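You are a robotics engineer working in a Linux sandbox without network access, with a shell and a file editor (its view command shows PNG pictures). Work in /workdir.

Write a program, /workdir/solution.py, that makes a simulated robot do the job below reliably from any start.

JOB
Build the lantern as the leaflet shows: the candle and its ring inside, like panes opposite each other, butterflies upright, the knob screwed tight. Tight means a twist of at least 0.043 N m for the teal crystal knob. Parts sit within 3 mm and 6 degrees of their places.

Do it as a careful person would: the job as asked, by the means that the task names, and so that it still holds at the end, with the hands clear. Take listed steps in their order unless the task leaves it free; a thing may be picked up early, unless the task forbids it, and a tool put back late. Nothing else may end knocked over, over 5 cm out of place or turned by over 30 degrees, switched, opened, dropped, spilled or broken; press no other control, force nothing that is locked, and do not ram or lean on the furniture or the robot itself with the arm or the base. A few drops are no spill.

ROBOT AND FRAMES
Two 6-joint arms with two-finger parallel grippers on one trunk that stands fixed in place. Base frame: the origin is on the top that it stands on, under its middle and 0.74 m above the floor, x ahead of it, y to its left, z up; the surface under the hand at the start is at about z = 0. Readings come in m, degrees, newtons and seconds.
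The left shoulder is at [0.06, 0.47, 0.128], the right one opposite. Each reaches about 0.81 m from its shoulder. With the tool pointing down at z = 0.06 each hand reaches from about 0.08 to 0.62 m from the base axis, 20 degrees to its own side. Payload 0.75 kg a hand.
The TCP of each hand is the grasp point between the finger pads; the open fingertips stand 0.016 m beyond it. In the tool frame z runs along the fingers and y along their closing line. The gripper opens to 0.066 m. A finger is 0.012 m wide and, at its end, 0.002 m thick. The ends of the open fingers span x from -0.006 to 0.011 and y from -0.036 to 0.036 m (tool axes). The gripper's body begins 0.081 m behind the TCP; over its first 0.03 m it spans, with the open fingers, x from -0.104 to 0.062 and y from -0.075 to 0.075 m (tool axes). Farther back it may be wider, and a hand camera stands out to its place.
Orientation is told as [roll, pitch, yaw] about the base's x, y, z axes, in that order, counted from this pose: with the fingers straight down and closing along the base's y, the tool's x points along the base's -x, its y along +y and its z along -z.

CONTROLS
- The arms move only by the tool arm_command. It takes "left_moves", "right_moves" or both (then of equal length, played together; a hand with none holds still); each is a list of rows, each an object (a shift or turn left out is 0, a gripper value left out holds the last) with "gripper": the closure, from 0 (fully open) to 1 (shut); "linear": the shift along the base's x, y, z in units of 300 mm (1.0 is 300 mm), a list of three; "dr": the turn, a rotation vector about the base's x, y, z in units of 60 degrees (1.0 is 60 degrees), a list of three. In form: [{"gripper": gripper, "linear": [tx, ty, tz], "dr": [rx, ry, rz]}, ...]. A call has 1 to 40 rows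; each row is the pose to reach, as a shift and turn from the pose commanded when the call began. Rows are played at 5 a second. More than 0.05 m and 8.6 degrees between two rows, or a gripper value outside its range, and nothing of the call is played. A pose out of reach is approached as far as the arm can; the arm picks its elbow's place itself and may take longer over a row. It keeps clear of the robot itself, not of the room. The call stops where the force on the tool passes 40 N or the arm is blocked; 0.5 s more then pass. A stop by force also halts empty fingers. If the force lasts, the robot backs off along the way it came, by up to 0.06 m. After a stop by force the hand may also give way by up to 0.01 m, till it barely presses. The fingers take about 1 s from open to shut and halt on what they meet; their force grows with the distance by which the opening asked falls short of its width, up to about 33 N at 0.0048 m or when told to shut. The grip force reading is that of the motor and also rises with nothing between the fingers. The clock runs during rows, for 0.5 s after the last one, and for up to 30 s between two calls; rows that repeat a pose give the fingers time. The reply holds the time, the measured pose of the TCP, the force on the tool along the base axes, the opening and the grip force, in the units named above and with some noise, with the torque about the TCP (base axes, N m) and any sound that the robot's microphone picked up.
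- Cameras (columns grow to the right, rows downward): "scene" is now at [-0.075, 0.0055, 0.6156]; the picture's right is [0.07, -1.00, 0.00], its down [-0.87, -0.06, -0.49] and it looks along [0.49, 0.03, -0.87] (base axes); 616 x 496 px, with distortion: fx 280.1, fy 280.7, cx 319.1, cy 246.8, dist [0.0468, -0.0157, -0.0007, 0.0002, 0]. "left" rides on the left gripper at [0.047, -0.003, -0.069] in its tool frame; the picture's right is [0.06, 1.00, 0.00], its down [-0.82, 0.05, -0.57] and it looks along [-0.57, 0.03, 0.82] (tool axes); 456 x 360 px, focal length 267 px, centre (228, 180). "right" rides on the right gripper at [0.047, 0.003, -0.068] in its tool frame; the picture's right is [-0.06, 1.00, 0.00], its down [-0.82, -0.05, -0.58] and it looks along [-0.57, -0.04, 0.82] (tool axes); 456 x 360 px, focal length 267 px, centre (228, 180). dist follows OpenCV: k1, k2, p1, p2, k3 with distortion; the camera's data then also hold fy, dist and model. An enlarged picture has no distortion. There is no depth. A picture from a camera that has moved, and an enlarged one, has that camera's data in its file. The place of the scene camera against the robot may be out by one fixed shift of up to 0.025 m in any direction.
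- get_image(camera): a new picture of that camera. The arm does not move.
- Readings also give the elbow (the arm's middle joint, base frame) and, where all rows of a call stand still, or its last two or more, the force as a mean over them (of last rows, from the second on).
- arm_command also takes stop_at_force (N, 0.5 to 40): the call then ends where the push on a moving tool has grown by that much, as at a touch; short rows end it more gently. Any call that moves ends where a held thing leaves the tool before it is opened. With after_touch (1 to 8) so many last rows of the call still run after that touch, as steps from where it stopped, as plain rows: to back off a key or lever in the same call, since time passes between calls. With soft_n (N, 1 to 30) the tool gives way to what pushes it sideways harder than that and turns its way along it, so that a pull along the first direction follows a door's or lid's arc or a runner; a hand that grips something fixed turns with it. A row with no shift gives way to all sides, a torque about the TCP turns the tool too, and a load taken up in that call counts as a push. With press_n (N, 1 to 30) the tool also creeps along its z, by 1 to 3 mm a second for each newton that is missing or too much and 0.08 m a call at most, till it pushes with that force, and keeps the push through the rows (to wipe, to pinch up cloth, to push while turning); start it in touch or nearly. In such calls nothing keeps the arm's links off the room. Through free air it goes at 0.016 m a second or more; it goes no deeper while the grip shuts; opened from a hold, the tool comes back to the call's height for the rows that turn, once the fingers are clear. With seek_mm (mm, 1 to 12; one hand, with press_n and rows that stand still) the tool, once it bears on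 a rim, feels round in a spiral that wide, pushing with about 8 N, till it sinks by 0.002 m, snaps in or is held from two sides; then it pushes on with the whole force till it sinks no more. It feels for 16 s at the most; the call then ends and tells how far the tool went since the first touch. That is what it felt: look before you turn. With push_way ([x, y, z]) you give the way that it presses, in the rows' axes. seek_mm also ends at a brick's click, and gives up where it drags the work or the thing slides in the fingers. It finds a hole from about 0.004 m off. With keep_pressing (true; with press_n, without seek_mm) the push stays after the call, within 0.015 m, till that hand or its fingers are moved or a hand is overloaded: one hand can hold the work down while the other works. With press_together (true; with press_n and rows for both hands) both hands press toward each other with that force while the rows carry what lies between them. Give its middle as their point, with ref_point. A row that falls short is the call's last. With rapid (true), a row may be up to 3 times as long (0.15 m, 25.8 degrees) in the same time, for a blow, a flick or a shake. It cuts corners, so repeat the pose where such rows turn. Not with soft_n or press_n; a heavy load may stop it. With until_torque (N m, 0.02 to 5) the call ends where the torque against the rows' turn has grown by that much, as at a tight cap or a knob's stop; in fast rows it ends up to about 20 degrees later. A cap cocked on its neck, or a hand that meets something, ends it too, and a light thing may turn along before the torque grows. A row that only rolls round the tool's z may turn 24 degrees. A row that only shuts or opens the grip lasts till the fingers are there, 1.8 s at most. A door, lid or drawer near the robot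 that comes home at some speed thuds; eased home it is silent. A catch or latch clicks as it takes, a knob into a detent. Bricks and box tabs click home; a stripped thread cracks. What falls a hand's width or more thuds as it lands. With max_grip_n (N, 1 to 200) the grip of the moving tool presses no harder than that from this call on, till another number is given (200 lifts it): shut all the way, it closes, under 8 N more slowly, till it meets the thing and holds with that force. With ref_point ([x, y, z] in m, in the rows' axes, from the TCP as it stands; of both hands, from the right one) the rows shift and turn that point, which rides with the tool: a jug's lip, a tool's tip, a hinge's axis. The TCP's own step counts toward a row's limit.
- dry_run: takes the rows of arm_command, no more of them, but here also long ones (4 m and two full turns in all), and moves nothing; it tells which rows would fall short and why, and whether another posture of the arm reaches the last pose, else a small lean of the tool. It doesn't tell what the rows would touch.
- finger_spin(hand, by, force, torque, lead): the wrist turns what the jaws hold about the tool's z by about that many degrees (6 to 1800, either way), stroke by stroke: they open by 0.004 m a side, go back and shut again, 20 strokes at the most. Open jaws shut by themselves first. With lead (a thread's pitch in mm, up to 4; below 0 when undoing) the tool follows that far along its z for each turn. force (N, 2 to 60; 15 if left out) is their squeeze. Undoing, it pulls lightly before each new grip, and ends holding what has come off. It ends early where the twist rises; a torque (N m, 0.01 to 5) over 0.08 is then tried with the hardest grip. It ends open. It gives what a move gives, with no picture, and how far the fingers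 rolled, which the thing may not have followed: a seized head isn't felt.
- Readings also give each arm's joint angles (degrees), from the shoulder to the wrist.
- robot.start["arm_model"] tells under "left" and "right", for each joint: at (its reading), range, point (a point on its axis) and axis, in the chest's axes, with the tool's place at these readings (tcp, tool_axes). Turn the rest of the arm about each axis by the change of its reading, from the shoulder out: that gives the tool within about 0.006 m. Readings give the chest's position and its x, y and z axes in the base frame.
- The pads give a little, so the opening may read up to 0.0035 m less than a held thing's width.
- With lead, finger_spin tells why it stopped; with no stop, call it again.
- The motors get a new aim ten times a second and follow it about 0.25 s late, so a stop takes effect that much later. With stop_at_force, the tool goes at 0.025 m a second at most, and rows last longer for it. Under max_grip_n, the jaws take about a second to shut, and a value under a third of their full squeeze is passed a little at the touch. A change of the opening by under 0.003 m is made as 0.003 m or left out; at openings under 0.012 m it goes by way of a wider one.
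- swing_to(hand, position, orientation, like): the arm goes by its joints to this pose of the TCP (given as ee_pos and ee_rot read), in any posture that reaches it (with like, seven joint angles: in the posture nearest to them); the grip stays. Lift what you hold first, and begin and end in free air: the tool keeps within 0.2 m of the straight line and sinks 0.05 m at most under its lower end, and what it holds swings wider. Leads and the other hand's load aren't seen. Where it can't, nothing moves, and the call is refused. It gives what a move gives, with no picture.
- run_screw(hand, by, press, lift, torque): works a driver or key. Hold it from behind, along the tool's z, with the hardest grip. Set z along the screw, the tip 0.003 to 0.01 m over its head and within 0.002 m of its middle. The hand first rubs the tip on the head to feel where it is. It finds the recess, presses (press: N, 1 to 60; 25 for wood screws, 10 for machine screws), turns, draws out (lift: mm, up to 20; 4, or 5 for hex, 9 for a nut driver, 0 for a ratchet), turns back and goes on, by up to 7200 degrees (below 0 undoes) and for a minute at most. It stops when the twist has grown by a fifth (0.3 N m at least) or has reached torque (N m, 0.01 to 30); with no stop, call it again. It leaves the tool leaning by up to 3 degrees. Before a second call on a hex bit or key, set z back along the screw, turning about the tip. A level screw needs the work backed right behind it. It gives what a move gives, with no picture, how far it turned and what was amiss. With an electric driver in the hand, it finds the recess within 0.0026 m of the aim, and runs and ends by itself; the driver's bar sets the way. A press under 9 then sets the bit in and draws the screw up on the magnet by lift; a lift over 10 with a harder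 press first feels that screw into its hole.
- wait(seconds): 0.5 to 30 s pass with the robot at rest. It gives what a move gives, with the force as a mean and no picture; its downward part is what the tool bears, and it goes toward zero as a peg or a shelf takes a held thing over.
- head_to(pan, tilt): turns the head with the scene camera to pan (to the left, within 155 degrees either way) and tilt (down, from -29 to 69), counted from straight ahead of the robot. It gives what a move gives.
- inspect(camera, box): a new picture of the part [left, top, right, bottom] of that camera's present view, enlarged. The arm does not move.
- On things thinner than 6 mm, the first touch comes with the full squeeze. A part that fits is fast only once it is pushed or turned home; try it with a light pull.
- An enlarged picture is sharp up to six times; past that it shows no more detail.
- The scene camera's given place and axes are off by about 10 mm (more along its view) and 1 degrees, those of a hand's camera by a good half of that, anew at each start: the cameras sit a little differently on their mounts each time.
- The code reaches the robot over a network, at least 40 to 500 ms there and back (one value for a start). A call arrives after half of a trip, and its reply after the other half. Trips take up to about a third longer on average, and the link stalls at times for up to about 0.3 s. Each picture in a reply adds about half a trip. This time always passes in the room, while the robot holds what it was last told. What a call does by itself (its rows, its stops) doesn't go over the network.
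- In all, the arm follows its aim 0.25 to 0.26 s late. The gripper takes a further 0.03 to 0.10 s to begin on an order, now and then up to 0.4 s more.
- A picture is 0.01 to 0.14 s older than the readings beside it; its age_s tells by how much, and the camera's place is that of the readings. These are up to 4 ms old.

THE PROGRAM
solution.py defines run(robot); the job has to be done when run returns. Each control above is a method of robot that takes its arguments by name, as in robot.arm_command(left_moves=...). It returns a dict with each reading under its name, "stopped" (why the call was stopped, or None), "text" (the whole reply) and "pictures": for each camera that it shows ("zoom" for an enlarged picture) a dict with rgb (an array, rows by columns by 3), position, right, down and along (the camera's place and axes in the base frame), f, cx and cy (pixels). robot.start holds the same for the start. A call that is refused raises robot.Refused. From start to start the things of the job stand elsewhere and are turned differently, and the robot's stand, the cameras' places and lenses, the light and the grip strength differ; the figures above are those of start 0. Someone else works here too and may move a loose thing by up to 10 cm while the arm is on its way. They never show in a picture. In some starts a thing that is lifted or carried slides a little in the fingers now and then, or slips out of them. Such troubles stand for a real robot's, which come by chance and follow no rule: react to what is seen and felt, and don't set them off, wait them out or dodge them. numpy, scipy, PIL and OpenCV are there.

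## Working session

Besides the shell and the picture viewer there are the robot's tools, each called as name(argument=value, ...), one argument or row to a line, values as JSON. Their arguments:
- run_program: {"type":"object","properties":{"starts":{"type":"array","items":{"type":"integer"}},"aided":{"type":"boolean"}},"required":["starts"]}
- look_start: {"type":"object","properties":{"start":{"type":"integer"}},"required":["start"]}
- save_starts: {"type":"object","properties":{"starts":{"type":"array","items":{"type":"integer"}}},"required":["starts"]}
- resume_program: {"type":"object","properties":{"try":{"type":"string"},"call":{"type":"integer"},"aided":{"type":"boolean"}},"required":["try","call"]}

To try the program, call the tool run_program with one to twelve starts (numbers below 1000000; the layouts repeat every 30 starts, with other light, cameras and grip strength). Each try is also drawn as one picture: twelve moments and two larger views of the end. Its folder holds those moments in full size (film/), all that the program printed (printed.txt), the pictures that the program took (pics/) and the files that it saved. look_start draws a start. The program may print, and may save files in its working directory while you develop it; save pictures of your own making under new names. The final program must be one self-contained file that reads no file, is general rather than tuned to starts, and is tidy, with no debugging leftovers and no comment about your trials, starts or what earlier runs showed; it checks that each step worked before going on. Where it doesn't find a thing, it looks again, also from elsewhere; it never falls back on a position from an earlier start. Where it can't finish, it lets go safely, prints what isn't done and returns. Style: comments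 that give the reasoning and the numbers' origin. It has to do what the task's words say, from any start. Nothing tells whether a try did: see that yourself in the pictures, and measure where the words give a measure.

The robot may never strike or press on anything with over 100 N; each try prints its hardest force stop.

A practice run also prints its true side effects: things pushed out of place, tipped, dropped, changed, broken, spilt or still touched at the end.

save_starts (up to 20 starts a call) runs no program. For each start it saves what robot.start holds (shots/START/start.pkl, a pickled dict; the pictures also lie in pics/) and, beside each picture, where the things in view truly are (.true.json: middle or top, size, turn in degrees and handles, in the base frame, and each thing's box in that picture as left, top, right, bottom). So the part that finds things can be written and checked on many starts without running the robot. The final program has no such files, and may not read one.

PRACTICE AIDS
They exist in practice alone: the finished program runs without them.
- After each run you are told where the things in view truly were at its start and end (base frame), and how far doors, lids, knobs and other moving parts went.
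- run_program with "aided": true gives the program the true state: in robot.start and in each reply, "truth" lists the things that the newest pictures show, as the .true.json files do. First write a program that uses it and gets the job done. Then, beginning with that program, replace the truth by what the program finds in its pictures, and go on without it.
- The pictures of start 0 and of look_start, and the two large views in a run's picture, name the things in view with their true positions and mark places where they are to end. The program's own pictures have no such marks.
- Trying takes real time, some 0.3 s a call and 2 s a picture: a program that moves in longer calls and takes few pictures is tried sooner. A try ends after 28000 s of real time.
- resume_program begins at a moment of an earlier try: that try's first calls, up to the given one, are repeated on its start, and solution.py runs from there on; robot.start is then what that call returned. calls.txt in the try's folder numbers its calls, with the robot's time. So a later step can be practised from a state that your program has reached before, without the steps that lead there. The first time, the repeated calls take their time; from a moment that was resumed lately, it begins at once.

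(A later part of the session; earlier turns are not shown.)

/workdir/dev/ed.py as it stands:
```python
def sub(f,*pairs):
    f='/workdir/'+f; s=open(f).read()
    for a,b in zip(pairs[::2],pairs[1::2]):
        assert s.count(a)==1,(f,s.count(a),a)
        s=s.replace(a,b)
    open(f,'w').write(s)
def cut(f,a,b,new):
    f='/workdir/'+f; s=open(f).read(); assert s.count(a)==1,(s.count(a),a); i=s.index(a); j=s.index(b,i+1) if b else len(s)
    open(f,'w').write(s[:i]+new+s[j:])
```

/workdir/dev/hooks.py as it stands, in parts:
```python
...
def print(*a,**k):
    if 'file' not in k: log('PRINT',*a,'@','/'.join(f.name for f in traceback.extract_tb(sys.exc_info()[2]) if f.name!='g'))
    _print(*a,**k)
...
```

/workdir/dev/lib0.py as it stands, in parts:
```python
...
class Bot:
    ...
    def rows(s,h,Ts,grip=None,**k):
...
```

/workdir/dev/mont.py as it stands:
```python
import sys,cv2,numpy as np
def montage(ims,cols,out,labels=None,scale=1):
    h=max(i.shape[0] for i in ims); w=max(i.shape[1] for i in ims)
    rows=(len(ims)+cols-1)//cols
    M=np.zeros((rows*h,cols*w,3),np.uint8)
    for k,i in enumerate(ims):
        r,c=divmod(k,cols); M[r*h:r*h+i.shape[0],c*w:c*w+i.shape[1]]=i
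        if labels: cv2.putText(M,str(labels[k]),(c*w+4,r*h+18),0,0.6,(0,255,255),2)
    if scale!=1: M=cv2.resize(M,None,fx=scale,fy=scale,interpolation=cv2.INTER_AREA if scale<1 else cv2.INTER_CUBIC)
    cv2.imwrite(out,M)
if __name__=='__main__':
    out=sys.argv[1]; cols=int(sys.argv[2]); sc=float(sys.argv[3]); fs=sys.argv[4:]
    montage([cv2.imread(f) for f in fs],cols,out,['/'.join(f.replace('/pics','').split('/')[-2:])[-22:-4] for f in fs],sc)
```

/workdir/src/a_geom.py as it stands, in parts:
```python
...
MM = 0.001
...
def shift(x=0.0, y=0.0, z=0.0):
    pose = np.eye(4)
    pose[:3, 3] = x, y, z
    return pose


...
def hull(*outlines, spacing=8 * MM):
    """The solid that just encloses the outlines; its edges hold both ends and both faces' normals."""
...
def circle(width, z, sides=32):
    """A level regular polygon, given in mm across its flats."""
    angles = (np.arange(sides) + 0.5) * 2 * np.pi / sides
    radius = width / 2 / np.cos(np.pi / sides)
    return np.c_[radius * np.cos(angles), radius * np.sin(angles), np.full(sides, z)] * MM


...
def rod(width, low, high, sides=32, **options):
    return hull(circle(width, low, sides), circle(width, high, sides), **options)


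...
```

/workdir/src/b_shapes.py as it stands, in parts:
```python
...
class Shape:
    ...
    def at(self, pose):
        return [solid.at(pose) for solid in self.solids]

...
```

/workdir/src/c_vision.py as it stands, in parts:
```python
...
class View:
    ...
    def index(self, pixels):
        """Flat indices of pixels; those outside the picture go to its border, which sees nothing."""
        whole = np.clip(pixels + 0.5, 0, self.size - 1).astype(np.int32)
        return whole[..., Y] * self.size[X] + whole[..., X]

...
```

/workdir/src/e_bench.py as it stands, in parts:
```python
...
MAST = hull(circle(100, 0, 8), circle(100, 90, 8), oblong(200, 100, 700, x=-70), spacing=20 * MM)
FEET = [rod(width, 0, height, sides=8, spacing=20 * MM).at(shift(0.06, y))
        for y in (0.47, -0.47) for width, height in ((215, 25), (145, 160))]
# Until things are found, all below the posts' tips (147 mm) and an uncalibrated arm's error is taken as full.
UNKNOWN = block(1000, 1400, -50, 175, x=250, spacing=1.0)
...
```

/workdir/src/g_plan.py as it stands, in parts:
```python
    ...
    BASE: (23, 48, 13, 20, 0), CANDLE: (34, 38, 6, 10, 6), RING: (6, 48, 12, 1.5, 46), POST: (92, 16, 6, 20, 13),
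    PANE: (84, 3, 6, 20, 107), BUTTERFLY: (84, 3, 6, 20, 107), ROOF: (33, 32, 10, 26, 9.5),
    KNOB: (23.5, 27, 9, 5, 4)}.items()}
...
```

View /tmp/a.png

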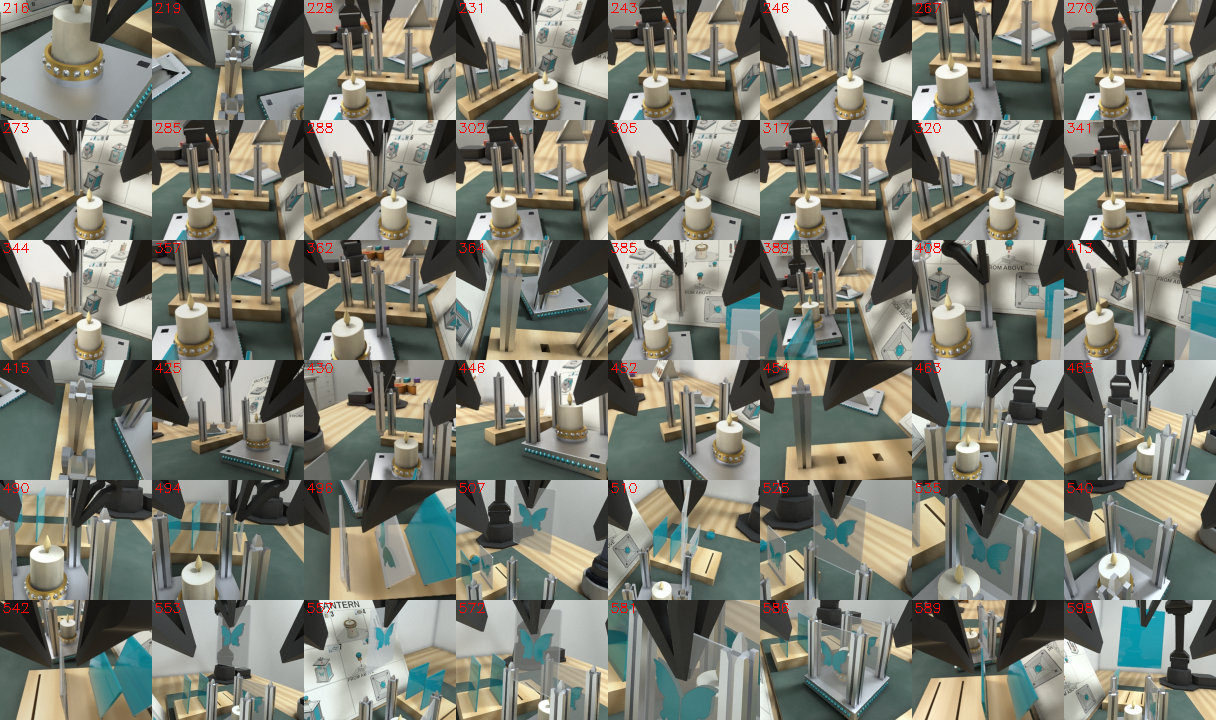

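```bash
cd /workdir && python - <<'E'
import glob,re,collections
import numpy as np
C=collections.defaultdict(lambda:[0,0]); rows=[]
for f in sorted(glob.glob('runs/03[89]_*/log.txt')+glob.glob('runs/04[03]*/log.txt')):
    n=collections.Counter(); blk=[]
    for l in open(f):
        w=l.split()[3:]
        if not w: continue
        if w[0]=='==': name=w[1]; n[name]+=1; att=0; blk=[]; arm='left' if 'left' in w else 'right'; tilt=w[w.index('tilt')+1]
        blk.append(w)
        if w[0]=='enter':
            ok='True' in w; C[name,n[name] if name=='post' else 0,min(att,2)][ok]+=1
            if name=='post' and not ok:
                g=[b for b in blk if b[0]=='gauge'][0]; lu=[b for b in blk if b[0]=='line_up'][-1]; lo=[b for b in blk if b[0]=='lower']; so=[b for b in blk if b[0]=='seen_off']
                az=[b[-2] for b in blk if b[0]=='register'][:2]
                rows.append(' '.join([f[14:-8],'p%d'%n[name],'a%d'%att,arm[0],tilt,'az',*az,' '.join(g)[' '.join(g).find('TRUE'):],'lu',*lu[2:5],'lo',*(lo[-1][2:5] if lo else []),'so',*(so[-1][1:-1] if so else [])]))
            att+=1; blk=[]
for k in sorted(C): print(k,C[k],end='; ')
print(); print('\n'.join(rows))
E
```

```text
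('butterfly', 0, 0) [3, 88]; ('butterfly', 0, 1) [0, 3]; ('candle', 0, 0) [12, 35]; ('candle', 0, 1) [4, 8]; ('candle', 0, 2) [0, 4]; ('knob', 0, 0) [0, 44]; ('post', 1, 0) [11, 33]; ('post', 1, 1) [5, 6]; ('post', 1, 2) [1, 5]; ('post', 2, 0) [12, 35]; ('post', 2, 1) [2, 10]; ('post', 2, 2) [3, 2]; ('post', 3, 0) [9, 37]; ('post', 3, 1) [2, 7]; ('post', 3, 2) [0, 2]; ('post', 4, 0) [8, 38]; ('post', 4, 1) [1, 7]; ('post', 4, 2) [1, 1]; ('post', 5, 0) [1, 3]; ('post', 5, 1) [0, 1]; ('ring', 0, 0) [5, 42]; ('ring', 0, 1) [1, 4]; ('ring', 0, 2) [3, 1]; ('roof', 0, 0) [1, 44]; ('roof', 0, 1) [0, 1]; ('teal', 0, 0) [5, 85]; ('teal', 0, 1) [1, 4]; ('teal', 0, 2) [0, 1]; 
1 p3 a0 l 10 az -145 -80 TRUE(-0.4 0.4 -0.7) t1 lu -0.0 1.1 3.7 lo 1.2 -2.3 12.2 so
21 p2 a0 l 17 az -65 -143 TRUE(-0.3 -0.2 -1.0) t0 lu -0.1 0.5 4.4 lo 1.6 -5.3 12.7 so
21 p3 a0 l 24 az -151 -74 TRUE(-1.0 0.6 -0.1) t0 lu -0.1 -0.2 3.5 lo 0.9 -0.8 10.9 so
24 p2 a0 l 24 az -152 -75 TRUE(0.1 0.1 -0.7) t1 lu 0.4 -0.2 4.2 lo 0.2 -0.8 11.2 so
25 p4 a0 l 24 az -50 -101 TRUE(0.3 0.4 -0.9) t1 lu 0.2 -0.1 5.4 lo 0.7 -1.6 12.3 so
4 p2 a0 l 24 az -151 -74 TRUE(-0.0 0.1 -1.1) t1 lu 0.1 0.1 3.1 lo 0.7 -1.2 12.5 so
46 p4 a0 l 24 az -51 -101 TRUE(-0.8 -5.2 2.5) t1 lu -0.2 -0.2 1.7 lo 0.8 -2.5 15.4 so
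46 p4 a1 l 24 az -32 -86 TRUE(-0.1 1.2 -31.9) t2 lu 0.8 -0.8 14.4 lo so
46 p4 a2 l 24 az -32 -86 TRUE(0.4 0.4 -13.3) t2 lu 0.1 0.3 2.9 lo 0.8 -2.9 12.4 so
73 p4 a0 l -35 az -155 -110 TRUE(0.4 -1.0 -0.9) t2 lu -0.5 0.5 2.6 lo -1.0 0.5 8.0 so
8 p1 a0 l 17 az -65 -143 TRUE(-0.9 0.3 -0.4) t1 lu 0.1 0.2 6.5 lo 0.5 0.0 8.5 so
8 p1 a1 l 17 az -43 -90 TRUE(-0.7 -0.7 -0.1) t1 lu -0.3 -0.6 4.1 lo 1.4 -4.5 12.5 so
8 p2 a0 l 24 az -151 -74 TRUE(-1.3 0.6 -0.7) t0 lu 0.1 0.3 3.2 lo 0.7 -1.1 9.8 so
8 p2 a1 l 24 az -150 -57 TRUE(-0.9 1.1 -0.8) t1 lu 0.2 -0.3 4.6 lo 0.2 0.0 6.0 so
8 p2 a2 l 24 az -150 -74 TRUE(-0.8 1.4 -0.7) t1 lu 0.7 0.3 5.8 lo 2.0 -0.5 8.0 so
102 p1 a0 l 10 az -68 -143 TRUE(-0.4 -0.4 -0.4) t0 lu -0.7 -0.5 5.0 lo 1.1 -0.9 4.4 so [-0.6 10.4 8.4]
102 p1 a1 l 10 az -65 -143 TRUE(-0.5 -0.8 -1.1) t2 lu -0.2 0.3 3.8 lo 0.5 -0.0 5.6 so
102 p4 a0 l 17 az -101 -149 TRUE(-0.7 1.0 -1.2) t1 lu 0.2 -0.4 5.6 lo 0.9 -2.4 13.0 so
105 p1 a0 l 17 az -65 -143 TRUE(-0.9 -0.4 -0.5) t0 lu 0.5 -0.1 6.3 lo 0.5 -0.7 -0.2 so [-1.3 5.6 4.7]
106 p2 a0 l 24 az -151 -75 TRUE(-0.5 0.9 -0.6) t1 lu -0.7 0.5 2.0 lo 0.8 -0.7 5.2 so
106 p4 a0 l 24 az -51 -102 TRUE(0.1 0.5 -0.4) t0 lu 0.3 -0.7 4.7 lo -0.3 -0.6 5.4 so
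30 p2 a0 l 17 az -24 -90 TRUE(-0.0 -0.0 -1.0) t1 lu -0.8 0.2 2.5 lo 0.0 -0.2 8.6 so
30 p5 a0 l 24 az -33 -101 TRUE(0.2 -0.2 -0.9) t0 lu -0.4 0.2 5.2 lo -0.1 -1.0 14.8 so
33 p1 a0 l 10 az -68 -144 TRUE(0.3 -0.0 -0.7) t0 lu 0.5 0.5 5.8 lo 0.5 -0.0 3.9 so [0.7 7. 3. ]
33 p2 a0 l 24 az -152 -74 TRUE(-0.7 -0.1 -0.8) t1 lu -0.4 0.1 4.3 lo 0.2 -0.5 11.1 so
107 p1 a0 l 35 az -150 -73 TRUE(0.3 1.7 -0.2) t0 lu 0.1 0.1 4.3 lo 1.1 -0.9 14.6 so
108 p1 a0 l 17 az -65 -143 TRUE(0.6 -0.4 -1.0) t0 lu 0.2 0.0 5.8 lo 0.2 -0.1 0.1 so [-0.5 6.4 3.1]
108 p1 a1 l 17 az -66 -143 TRUE(1.2 -1.0 -0.7) t0 lu 0.4 0.3 3.3 lo 0.8 -0.6 12.9 so
108 p2 a0 l 24 az -151 -74 TRUE(0.7 -0.8 -0.7) t1 lu 0.2 -0.5 5.6 lo 0.2 -1.2 7.4 so
108 p3 a0 l 10 az -79 -144 TRUE(0.3 0.2 -1.0) t1 lu -0.1 0.3 4.5 lo -0.3 -0.2 0.1 so [ 2.2 10.8 7. ]
108 p3 a1 l 10 az -81 -144 TRUE(0.3 -0.3 -0.6) t0 lu 0.1 0.3 2.8 lo -0.3 0.1 -0.2 so [1.4 5.3 4.8]
109 p3 a0 l 10 az -144 -81 TRUE(-0.2 -0.1 -0.5) t1 lu -0.1 -0.2 5.2 lo 0.8 -1.9 11.6 so
110 p1 a0 l 10 az -65 -143 TRUE(1.3 -0.6 -0.2) t0 lu 0.2 -0.4 5.7 lo -0.1 -0.3 -0.5 so [ 1.6 21.6 12.4]
111 p1 a0 l 17 az -90 -44 TRUE(-0.2 0.9 -1.0) t1 lu 0.0 0.1 3.0 lo 0.2 -0.6 6.1 so
113 p4 a0 l 24 az -148 -101 TRUE(0.5 0.4 -1.4) t1 lu -0.9 0.5 4.5 lo -0.5 0.3 6.0 so
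115 p1 a0 l 17 az -65 -143 TRUE(0.1 -0.5 -1.0) t0 lu -0.3 0.1 2.8 lo -0.5 -0.4 0.1 so [-1.5 4.5 4.7]
115 p1 a1 l 17 az -65 -144 TRUE(0.1 -0.4 -0.2) t1 lu 0.1 -0.1 3.2 lo 0.6 -0.5 -0.1 so [-1.9 4. 4.6]
115 p1 a2 l 17 az -65 -143 TRUE(-0.4 -0.1 -0.7) t1 lu 0.1 -0.3 4.2 lo 0.8 -0.7 -0.2 so [-1.2 9.4 6. ]
115 p4 a0 l 24 az -51 -101 TRUE(-1.0 0.2 -1.7) t1 lu 0.1 -0.5 4.6 lo 0.6 -1.2 10.6 so
116 p1 a0 l 10 az -67 -141 TRUE(-1.4 0.3 -1.0) t0 lu 0.6 -0.1 4.4 lo 0.6 -1.2 6.4 so
116 p3 a0 l 10 az -142 -79 TRUE(-1.2 -0.0 -0.4) t1 lu -0.6 0.1 5.1 lo -0.6 -3.1 12.9 so
119 p2 a0 l 24 az -149 -76 TRUE(0.9 -0.5 -0.4) t0 lu 1.1 0.5 4.4 lo 2.6 -2.0 18.2 so
132 p2 a0 l 24 az -73 -147 TRUE(-1.5 -0.1 -0.6) t0 lu 0.2 1.1 1.3 lo 0.3 -0.1 6.9 so
133 p2 a0 l -35 az -133 -48 TRUE(-0.3 -0.6 -1.1) t1 lu -0.4 -0.1 4.9 lo -0.0 -0.6 11.5 so
135 p3 a0 l 10 az -81 -145 TRUE(-0.9 -1.1 -1.2) t1 lu -0.1 -0.4 4.4 lo 0.1 -0.3 7.3 so
136 p3 a0 l 17 az -82 -144 TRUE(0.4 -0.1 -0.6) t1 lu -0.3 0.4 5.5 lo 0.7 -0.8 0.3 so [0. 4.2 2.9]
136 p3 a1 l 17 az -81 -145 TRUE(0.4 0.4 -1.0) t1 lu -0.8 -0.4 5.7 lo 0.4 0.0 7.5 so
137 p4 a0 l 10 az -100 -142 TRUE(-0.6 -0.6 -1.1) t1 lu 0.3 0.5 1.2 lo -0.4 -0.5 9.5 so
138 p3 a0 l 10 az -144 -78 TRUE(0.4 -1.0 -1.0) t1 lu -0.3 0.5 3.6 lo 4.4 -5.9 12.8 so
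139 p1 a0 l 17 az -92 -43 TRUE(0.2 -0.5 -0.9) t1 lu 0.3 0.3 3.2 lo 0.7 -1.3 11.5 so
139 p1 a1 l 17 az -65 -143 TRUE(0.3 0.1 -0.6) t1 lu -0.4 -0.1 3.9 lo -0.0 0.1 9.8 so
142 p3 a0 l 17 az -81 -145 TRUE(0.4 0.4 -0.4) t0 lu 0.1 -0.2 5.3 lo -0.1 -0.2 7.5 so
143 p2 a0 l 24 az -152 -75 TRUE(-0.4 -0.4 -1.2) t0 lu 0.7 -0.1 4.7 lo 0.9 -0.6 11.2 so
143 p2 a1 l 24 az -152 -74 TRUE(-0.3 -0.1 -0.8) t0 lu -0.6 -0.0 3.9 lo 1.2 0.1 7.3 so
143 p2 a2 l 24 az -152 -74 TRUE(-0.7 0.0 -0.2) t0 lu -0.1 0.3 2.3 lo 2.0 -0.3 9.7 so
143 p2 a3 l 24 az -152 -74 TRUE(-1.0 -0.3 -0.4) t1 lu 0.0 0.6 2.4 lo 0.4 0.2 8.5 so
```

```bash
cd /workdir && cat dev/t_plan.py && (timeout 280 python dev/t_plan.py > /tmp/p0.txt 2>&1; true) && cat > /tmp/e.py <<'E'
exec(open('/workdir/dev/ed.py').read())
sub('src/e_bench.py','''FEET = [rod(width, 0, height, sides=8, spacing=20 * MM).at(shift(0.06, y))
        for y in (0.47, -0.47) for width, height in ((215, 25), (145, 160))]
''','''# The arms' own feet, with the 20 mm round them that the robot will not let a hand enter (by dry_run).
FEET = [hull(circle(255, 0, 16), circle(190, 160, 16), spacing=20 * MM).at(shift(0.06, y)) for y in (0.47, -0.47)]
''')
sub('src/g_plan.py','ROOF: (33, 32, 10, 26, 9.5)','ROOF: (33, 32, 10, 27, 9.5)')
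E
python /tmp/e.py; timeout 280 python dev/t_plan.py > /tmp/p1.txt 2>&1; diff <(sed 's/ [0-9.]*s$//' /tmp/p0.txt) <(sed 's/ [0-9.]*s$//' /tmp/p1.txt) | cut -c1-260 | head -40; wc -l /tmp/p[01].txt
```

```text
exec(open('/workdir/dev/vt.py').read())
import json
def world(i):
    T={}
    for f in glob.glob(f'/workdir/shots/{i}/pics/*.true.json'):
        for t in json.load(open(f))['things']:
            if t['name'] in TRUE: T[TRUE[t['name']]]=t
    b=Builder(FakeRobot(i)); b.surveyed=True
    c=np.array(T['post rack']['centre'])-(.05,.125,0) if 'post rack' in T else np.array(T['pane rack']['centre'])-(.05,-.155,0) if 'pane rack' in T else T['board']['centre']
    b.lay_out(shift(c[0],c[1])); b.place(b.board,b.board.pose)
    for k,p in enumerate(b.panes): p.shape=(BUTTERFLY,PANE)[k//2]
    for t in (b.base,b.candle,b.ring,b.roof,b.knob):
        if t.name not in T: return None
        d=T[t.name]; b.place(t,shift(*d['centre'])@turn(Z,d['yaw']*DEG)@turn(Y,-d['tilt']*DEG*(d['tilt']>10))@shift(z=-t.shape.height/2))
    return b
if __name__=='__main__':
  for i in map(int,sys.argv[1:]):
    b=world(i); t0=time.time()
    if b is None: print(i,'incomplete'); continue
    o=[]
    def note(p): o.append('%s:%s%d/%.1f'%(p.thing.name[:2],p.arm.side[0],(TILTS+list(range(1000,1200)))[(GRASPS[p.thing.shape]+MAKESHIFTS[p.thing.shape]).index(p.grasp)],p.cost)); p.thing.pose=p.target
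    for part in (b.candle,b.ring,b.roof,b.knob):
        if gap(BASE.at(WORKPLACE), part.shape.at(part.pose)) < 0:
            p=b.relay(part,WORKPLACE@dict(SEATS)[part.shape]); o.append('ASIDE%s'%(p and (p.target[:2,3]*1e3).round())); p and note(p)
    T=next(b.free_places(b.base,WORKPLACE[:3,3],turn(Z,15*DEG),22*MM)); p=b.plans(b.base,b.base.pose,T)[0]; note(p)
    o.append(str((T[:2,3]*1e3).round())); others = b.solids(but=[b.board, b.base])
    o.append('[%d %d]'%(min(gap(BASE.at(pose), others) for pose in straight(p.source, p.target, 10 * MM))*1e3,apart(p.source,p.target)[1]/DEG))
    for sh,seat in SEATS:
        parts=[x for x in b.things if x.shape is sh and x.on is not b.base]; T=b.base.pose@seat
        for k in range(2):
            ps=[p for x in parts for p in b.plans(x,x.pose,T)]
            if ps:
                p=min(ps,key=lambda p:p.cost); note(p); p.thing.on=b.base
                if p.cost<.8 and sh in (POST,PANE,BUTTERFLY): o.pop()
                break
            p=b.relay(parts[0],T)
            if p is None: o.append(sh.name+':NONE'); parts[0].pose=T; parts[0].on=b.base; break
            o.append('RELAY%d'%(p.target[2,2]>.5)); note(p)
    print(i,*o,'%.0fs'%(time.time()-t0),flush=True)
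0 /tmp/p0.txt
0 /tmp/p1.txt
0 total
```

```bash
cd /workdir && ls && cat mk.sh && diff -r src bak/c9b/src; ls bak/c9b; cat dev/t_plan.py
```

```text
bak
dev
exp
mk.sh
pics
runs
shots
solution.py
src
start0
view
#!/bin/bash
cd /workdir; cat "$@" > solution.py
a_geom.py
b_shapes.py
c_vision.py
d_arm.py
e_bench.py
f_find.py
g_plan.py
h_hands.py
i_job.py
solution.py
exec(open('/workdir/dev/vt.py').read())
import json
def world(i):
    T={}
    for f in glob.glob(f'/workdir/shots/{i}/pics/*.true.json'):
        for t in json.load(open(f))['things']:
            if t['name'] in TRUE: T[TRUE[t['name']]]=t
    b=Builder(FakeRobot(i)); b.surveyed=True
    c=np.array(T['post rack']['centre'])-(.05,.125,0) if 'post rack' in T else np.array(T['pane rack']['centre'])-(.05,-.155,0) if 'pane rack' in T else T['board']['centre']
    b.lay_out(shift(c[0],c[1])); b.place(b.board,b.board.pose)
    for k,p in enumerate(b.panes): p.shape=(BUTTERFLY,PANE)[k//2]
    for t in (b.base,b.candle,b.ring,b.roof,b.knob):
        if t.name not in T: return None
        d=T[t.name]; b.place(t,shift(*d['centre'])@turn(Z,d['yaw']*DEG)@turn(Y,-d['tilt']*DEG*(d['tilt']>10))@shift(z=-t.shape.height/2))
    return b
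if __name__=='__main__':
  for i in map(int,sys.argv[1:]):
    b=world(i); t0=time.time()
    if b is None: print(i,'incomplete'); continue
    o=[]
    def note(p): o.append('%s:%s%d/%.1f'%(p.thing.name[:2],p.arm.side[0],(TILTS+list(range(1000,1200)))[(GRASPS[p.thing.shape]+MAKESHIFTS[p.thing.shape]).index(p.grasp)],p.cost)); p.thing.pose=p.target
    for part in (b.candle,b.ring,b.roof,b.knob):
        if gap(BASE.at(WORKPLACE), part.shape.at(part.pose)) < 0:
            p=b.relay(part,WORKPLACE@dict(SEATS)[part.shape]); o.append('ASIDE%s'%(p and (p.target[:2,3]*1e3).round())); p and note(p)
    T=next(b.free_places(b.base,WORKPLACE[:3,3],turn(Z,15*DEG),22*MM)); p=b.plans(b.base,b.base.pose,T)[0]; note(p)
    o.append(str((T[:2,3]*1e3).round())); others = b.solids(but=[b.board, b.base])
    o.append('[%d %d]'%(min(gap(BASE.at(pose), others) for pose in straight(p.source, p.target, 10 * MM))*1e3,apart(p.source,p.target)[1]/DEG))
    for sh,seat in SEATS:
        parts=[x for x in b.things if x.shape is sh and x.on is not b.base]; T=b.base.pose@seat
        for k in range(2):
            ps=[p for x in parts for p in b.plans(x,x.pose,T)]
            if ps:
                p=min(ps,key=lambda p:p.cost); note(p); p.thing.on=b.base
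                if p.cost<.8 and sh in (POST,PANE,BUTTERFLY): o.pop()
                break
            p=b.relay(parts[0],T)
            if p is None: o.append(sh.name+':NONE'); parts[0].pose=T; parts[0].on=b.base; break
            o.append('RELAY%d'%(p.target[2,2]>.5)); note(p)
    print(i,*o,'%.0fs'%(time.time()-t0),flush=True)diff: bak/c9b/src: No such file or directory
```

```bash
cd /workdir && for f in src/[a-i]_*.py; do diff $f bak/c9b/$(basename $f); done; cat dev/vt.py; (python dev/t_plan.py $(seq 0 14) > /tmp/p1.txt 2>&1 &) ; timeout 560 python dev/t_plan.py $(seq 15 29) > /tmp/p2.txt 2>&1; cat /tmp/p1.txt /tmp/p2.txt
```

```text
7,8c7,8
< # The arms' own feet, with the 20 mm round them that the robot will not let a hand enter (by dry_run).
< FEET = [hull(circle(255, 0, 16), circle(190, 160, 16), spacing=20 * MM).at(shift(0.06, y)) for y in (0.47, -0.47)]
---
> FEET = [rod(width, 0, height, sides=8, spacing=20 * MM).at(shift(0.06, y))
>         for y in (0.47, -0.47) for width, height in ((215, 25), (145, 160))]
11c11
<     PANE: (84, 3, 6, 20, 107), BUTTERFLY: (84, 3, 6, 20, 107), ROOF: (33, 32, 10, 27, 9.5),
---
>     PANE: (84, 3, 6, 20, 107), BUTTERFLY: (84, 3, 6, 20, 107), ROOF: (33, 32, 10, 26, 9.5),
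# helpers for looking at fits
import sys,glob,pickle,time
sys.path.insert(0,'/workdir/dev')
from mont import montage
exec(''.join(open(f).read() for f in sorted(glob.glob('/workdir/src/[a-y]_*.py'))))
np.set_printoptions(precision=2,suppress=True,linewidth=170)
def load(n): return pickle.load(open(glob.glob('/workdir/runs/%03d_*'%n)[0]+'/state.pkl','rb'))
def fe(a,b):
    e=difference(a,b); return '%5.1f %5.1f %5.1f |%5.1f %5.1f %5.1f'%(*(e[:3]/MM),*(e[3:]/DEG))
def draw(v,items,crop=True,n=450,hid=True):
    P=[]
    for sh,T,col in items:
        p,_=sh.edges(T,v.eye)
        if hid and v.free is not None: p=p[v.sees(p)]
        P.append((v.project(p)[0],col))
    a=np.vstack([p for p,_ in P]); a=a[((a>0)&(a<v.size)).all(1)]
    if crop and len(a): c=(a.min(0)+a.max(0))/2; w=(a.max(0)-a.min(0)).max()*0.58+4
    else: c=v.size/2; w=v.size[0]/2
    s=n/2/w; M=np.array([[s,0,n/2-s*c[0]],[0,s,n/2-s*c[1]]])
    im=cv2.warpAffine(np.ascontiguousarray(v.rgb[...,::-1]),M,(n,n),flags=cv2.INTER_CUBIC)
    for p,col in P:
        for u in np.clip(p@M[:,:2].T+M[:,2],-99,2000): cv2.circle(im,(int(u[0]*16),int(u[1]*16)),16,col,-1,cv2.LINE_AA,4)
    return im
RED=(0,0,255);GRN=(0,255,0);BLU=(255,80,0)
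def loadr(name):
    d=glob.glob('/workdir/runs/'+name)[0]; st=pickle.load(open(d+'/state.pkl','rb'))
    for f in sorted(glob.glob(d+'/views*.pkl')): st['views']+=pickle.load(open(f,'rb'))
    return st
SHAPES={s.name:s for s in list(globals().values())[::-1] if isinstance(s,Shape)}
TRUE={'lantern base':'base','cream votive candle':'candle','gold candle ring':'ring','lantern post':'post','butterfly pane':'pane','teal pane':'pane','lantern roof':'roof','teal crystal knob':'knob','post rack':'post rack','pane rack':'pane rack','green project board':'board'}
class FakeRobot:
    def __init__(s,i=0): s.start=pickle.load(open('/workdir/shots/%d/start.pkl'%i,'rb'))
_FB=Bench(FakeRobot())
def setarms(b,d,err=True):
    for k,a in enumerate(b.arms):
        if err: a.errors=d['err'][k]
        a.mount=d['mount'][k]; T=a.forward(d['q'][k]); a.commanded=T
        a.readings[a.side+'_ee_pos']=T[:3,3]; a.readings[a.side+'_ee_rot']=Rotation.from_matrix((T@pointing(0,0))[:3,:3]).as_euler('xyz',degrees=True); a.readings[a.side+'_opening']=d['open'][k]
def mkview(d,b=None,err=True):
    b=b or _FB; setarms(b,d,err)
    a=b.arms[d['side']=='right']; C=a.read_pose()@a.mount
    v=View(dict(rgb=cv2.imdecode(d['png'],1),f=d['f'],cx=d['cx'],cy=d['cy'],position=C[:3,3],right=C[:3,0],down=C[:3,1],along=C[:3,2]),a,[s for a in b.arms for s in a.solids()]); v.d=d
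    if err: v.camera=d['T']
    return v
def setcall(b,st,n):
    for c in st['calls'][:n]: b.arms[0].readings.update(c[3])
def truths(st):
    T={}
    for d in st['views']:
        for t in d['truth'] or []: T[t['name'],tuple(t['centre'])]=t
    return list(T.values())
def mkbench(d,cls=None):
    b=(cls or globals().get('Builder',Finder))(FakeRobot()); b.surveyed=True
    for t,r in zip(b.things,d['things']):
        t.shape,t.pose=SHAPES[r[1]],r[2]
        if len(r)>3: t.on=None if r[3] is None else b.things[r[3]]; t.lost=r[4]
    for k,a in enumerate(b.arms):
        a.errors=d['err'][k]; a.mount=d['mount'][k]; T=a.forward(d['q'][k]); a.commanded=T
        a.readings[a.side+'_ee_pos']=T[:3,3]; a.readings[a.side+'_ee_rot']=Rotation.from_matrix((T@pointing(0,0))[:3,:3]).as_euler('xyz',degrees=True); a.readings[a.side+'_opening']=d['open'][k]
        if d['load'][k]: a.load=b.things[d['load'][k][0]]; a.in_hand=d['load'][k][1]
    return b
_mkb=mkbench
def mkbench(d,cls=None):
    b=_mkb(d,cls)
    if len(d['things'])<len(b.things) and b.board.pose is not None:
        for rack,y,parts in zip(b.racks,(125,-155),(b.posts,b.panes)):
            rack.pose,rack.on,rack.lost=b.board.pose@shift(.05,y*MM,.008),b.board,False
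            for p in parts:
                if p.on is b.board: p.on=rack
    return b
0 ba:r24/0.5 [265. -40.] [13 77] ca:l24/0.2 ri:r10/0.0 ro:l17/0.1 kn:r55/0.6 3s
1 ba:r10/0.0 [265. -40.] [14 57] ca:l17/0.2 ri:r10/0.0 ro:l17/0.1 RELAY0 kn:r-105/0.7 kn:r45/0.5 14s
2 ba:r10/0.1 [265. -40.] [23 45] ca:l24/0.2 ri:r10/0.0 ro:l17/0.1 kn:r1007/1.8 3s
3 ba:r10/0.1 [265. -40.] [30 17] ca:l24/0.2 ri:r-10/0.1 ro:l17/0.1 RELAY0 kn:r-105/0.0 kn:r45/0.5 9s
4 ba:r10/0.1 [265. -40.] [20 3] ca:l-24/0.5 ri:r-10/0.1 ro:l17/0.1 kn:r66/0.6 3s
5 ba:r17/0.1 [265. -40.] [20 57] ca:l24/0.2 ri:r10/0.0 ro:l17/0.1 RELAY0 kn:r-105/0.7 kn:r45/0.5 11s
6 ba:r17/0.1 [265. -40.] [28 21] ca:l24/0.2 ri:r10/0.0 ro:l17/0.1 kn:r-66/1.0 3s
7 ba:r17/0.2 [265. -40.] [19 81] ca:l24/0.2 ri:r10/0.0 ro:l17/0.1 kn:r45/0.7 3s
8 ba:r17/0.1 [265. -40.] [18 58] ca:l-24/0.4 ri:r10/0.0 ro:l17/0.1 kn:r66/0.6 3s
9 ba:r17/0.1 [265. -40.] [16 83] ca:l24/0.2 ri:r10/0.0 ro:l17/0.1 kn:r55/0.6 3s
10 ba:r17/0.1 [265. -40.] [30 17] ca:l66/1.2 ri:r10/0.0 ro:l17/0.1 kn:r45/0.4 3s
11 ba:r10/0.0 [265. -40.] [30 14] ca:l24/0.2 ri:r10/0.1 ro:l17/0.1 kn:r45/0.5 3s
12 ba:r10/0.1 [265. -30.] [18 1] RELAY0 ca:l105/0.2 ca:l-35/0.8 ri:r10/0.1 te:r17/1.2 ro:l17/0.1 kn:r66/0.6 28s
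13 ba:r17/0.3 [305. -80.] [16 22] ca:r-17/0.1 ri:r10/0.0 ro:l35/0.3 kn:r45/0.6 3s
14 ba:r17/0.1 [265. -40.] [24 20] ca:l24/0.2 ri:r10/0.0 ro:l17/0.1 kn:r66/0.6 3s
15 ba:r10/0.1 [265. -40.] [21 5] ca:l24/0.2 ri:r10/0.0 ro:l17/0.1 RELAY0 kn:r-78/0.1 kn:r55/0.6 12s
16 ASIDE[ 224. -171.] ri:r10/0.1 ba:r17/0.1 [265. -40.] [16 57] ca:l24/0.2 ri:r10/0.0 ro:l17/0.1 kn:r-66/0.7 37s
17 ba:r17/0.1 [265. -40.] [11 81] ca:l24/0.2 ri:r10/0.0 ro:l17/0.1 kn:r66/0.6 3s
18 ba:r10/0.0 [265. -40.] [30 16] ca:l-24/0.4 ri:r10/0.0 ro:l17/0.1 RELAY0 kn:r-105/1.6 kn:r45/0.5 10s
19 ba:r17/0.1 [265. -40.] [22 10] ca:l24/0.2 ri:r-24/0.4 ro:l17/0.1 kn:r-66/0.8 3s
20 ba:r17/0.2 [265. -40.] [22 19] ca:l24/0.2 ri:r10/0.0 ro:l17/0.1 kn:r45/0.4 3s
21 ba:r17/0.1 [265. -40.] [20 4] ca:l24/0.2 ri:r10/0.0 ro:l17/0.1 RELAY0 kn:r-78/0.1 kn:r55/0.6 12s
22 ASIDE[ 209. -163.] ri:r17/0.2 ba:r17/0.1 [265. -40.] [28 14] ca:l24/0.2 ri:r10/0.0 ro:l24/0.1 kn:r66/1.0 38s
23 ba:r17/0.1 [265. -40.] [26 19] ca:l24/0.2 ri:r10/0.0 ro:l17/0.2 RELAY0 kn:r90/0.0 kn:r66/0.6 14s
24 ba:r10/0.1 [265. -40.] [30 17] ca:l24/0.2 ri:r10/0.0 ro:l17/0.1 kn:r1017/1.7 3s
25 ba:r10/0.1 [265. -40.] [16 77] ca:l17/0.2 ri:r10/0.0 ro:l17/0.1 kn:r45/0.5 3s
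26 ba:r17/0.1 [265. -40.] [22 35] ca:l17/0.2 ri:r10/0.0 ro:l17/0.1 RELAY0 kn:r1009/1.0 kn:r45/0.4 13s
27 ba:r10/0.1 [265. -40.] [18 2] ca:l17/0.2 ri:r10/0.0 ro:l17/0.1 RELAY0 kn:r-105/0.1 kn:r45/0.5 11s
28 ba:r10/0.1 [265. -50.] [23 7] ca:l24/0.2 ri:r10/0.0 ro:l24/0.1 kn:r55/0.5 3s
29 ba:r10/0.1 [265. -40.] [4 109] ca:l24/0.2 ri:r10/0.0 ro:l17/0.1 kn:r1017/2.3 3s
```

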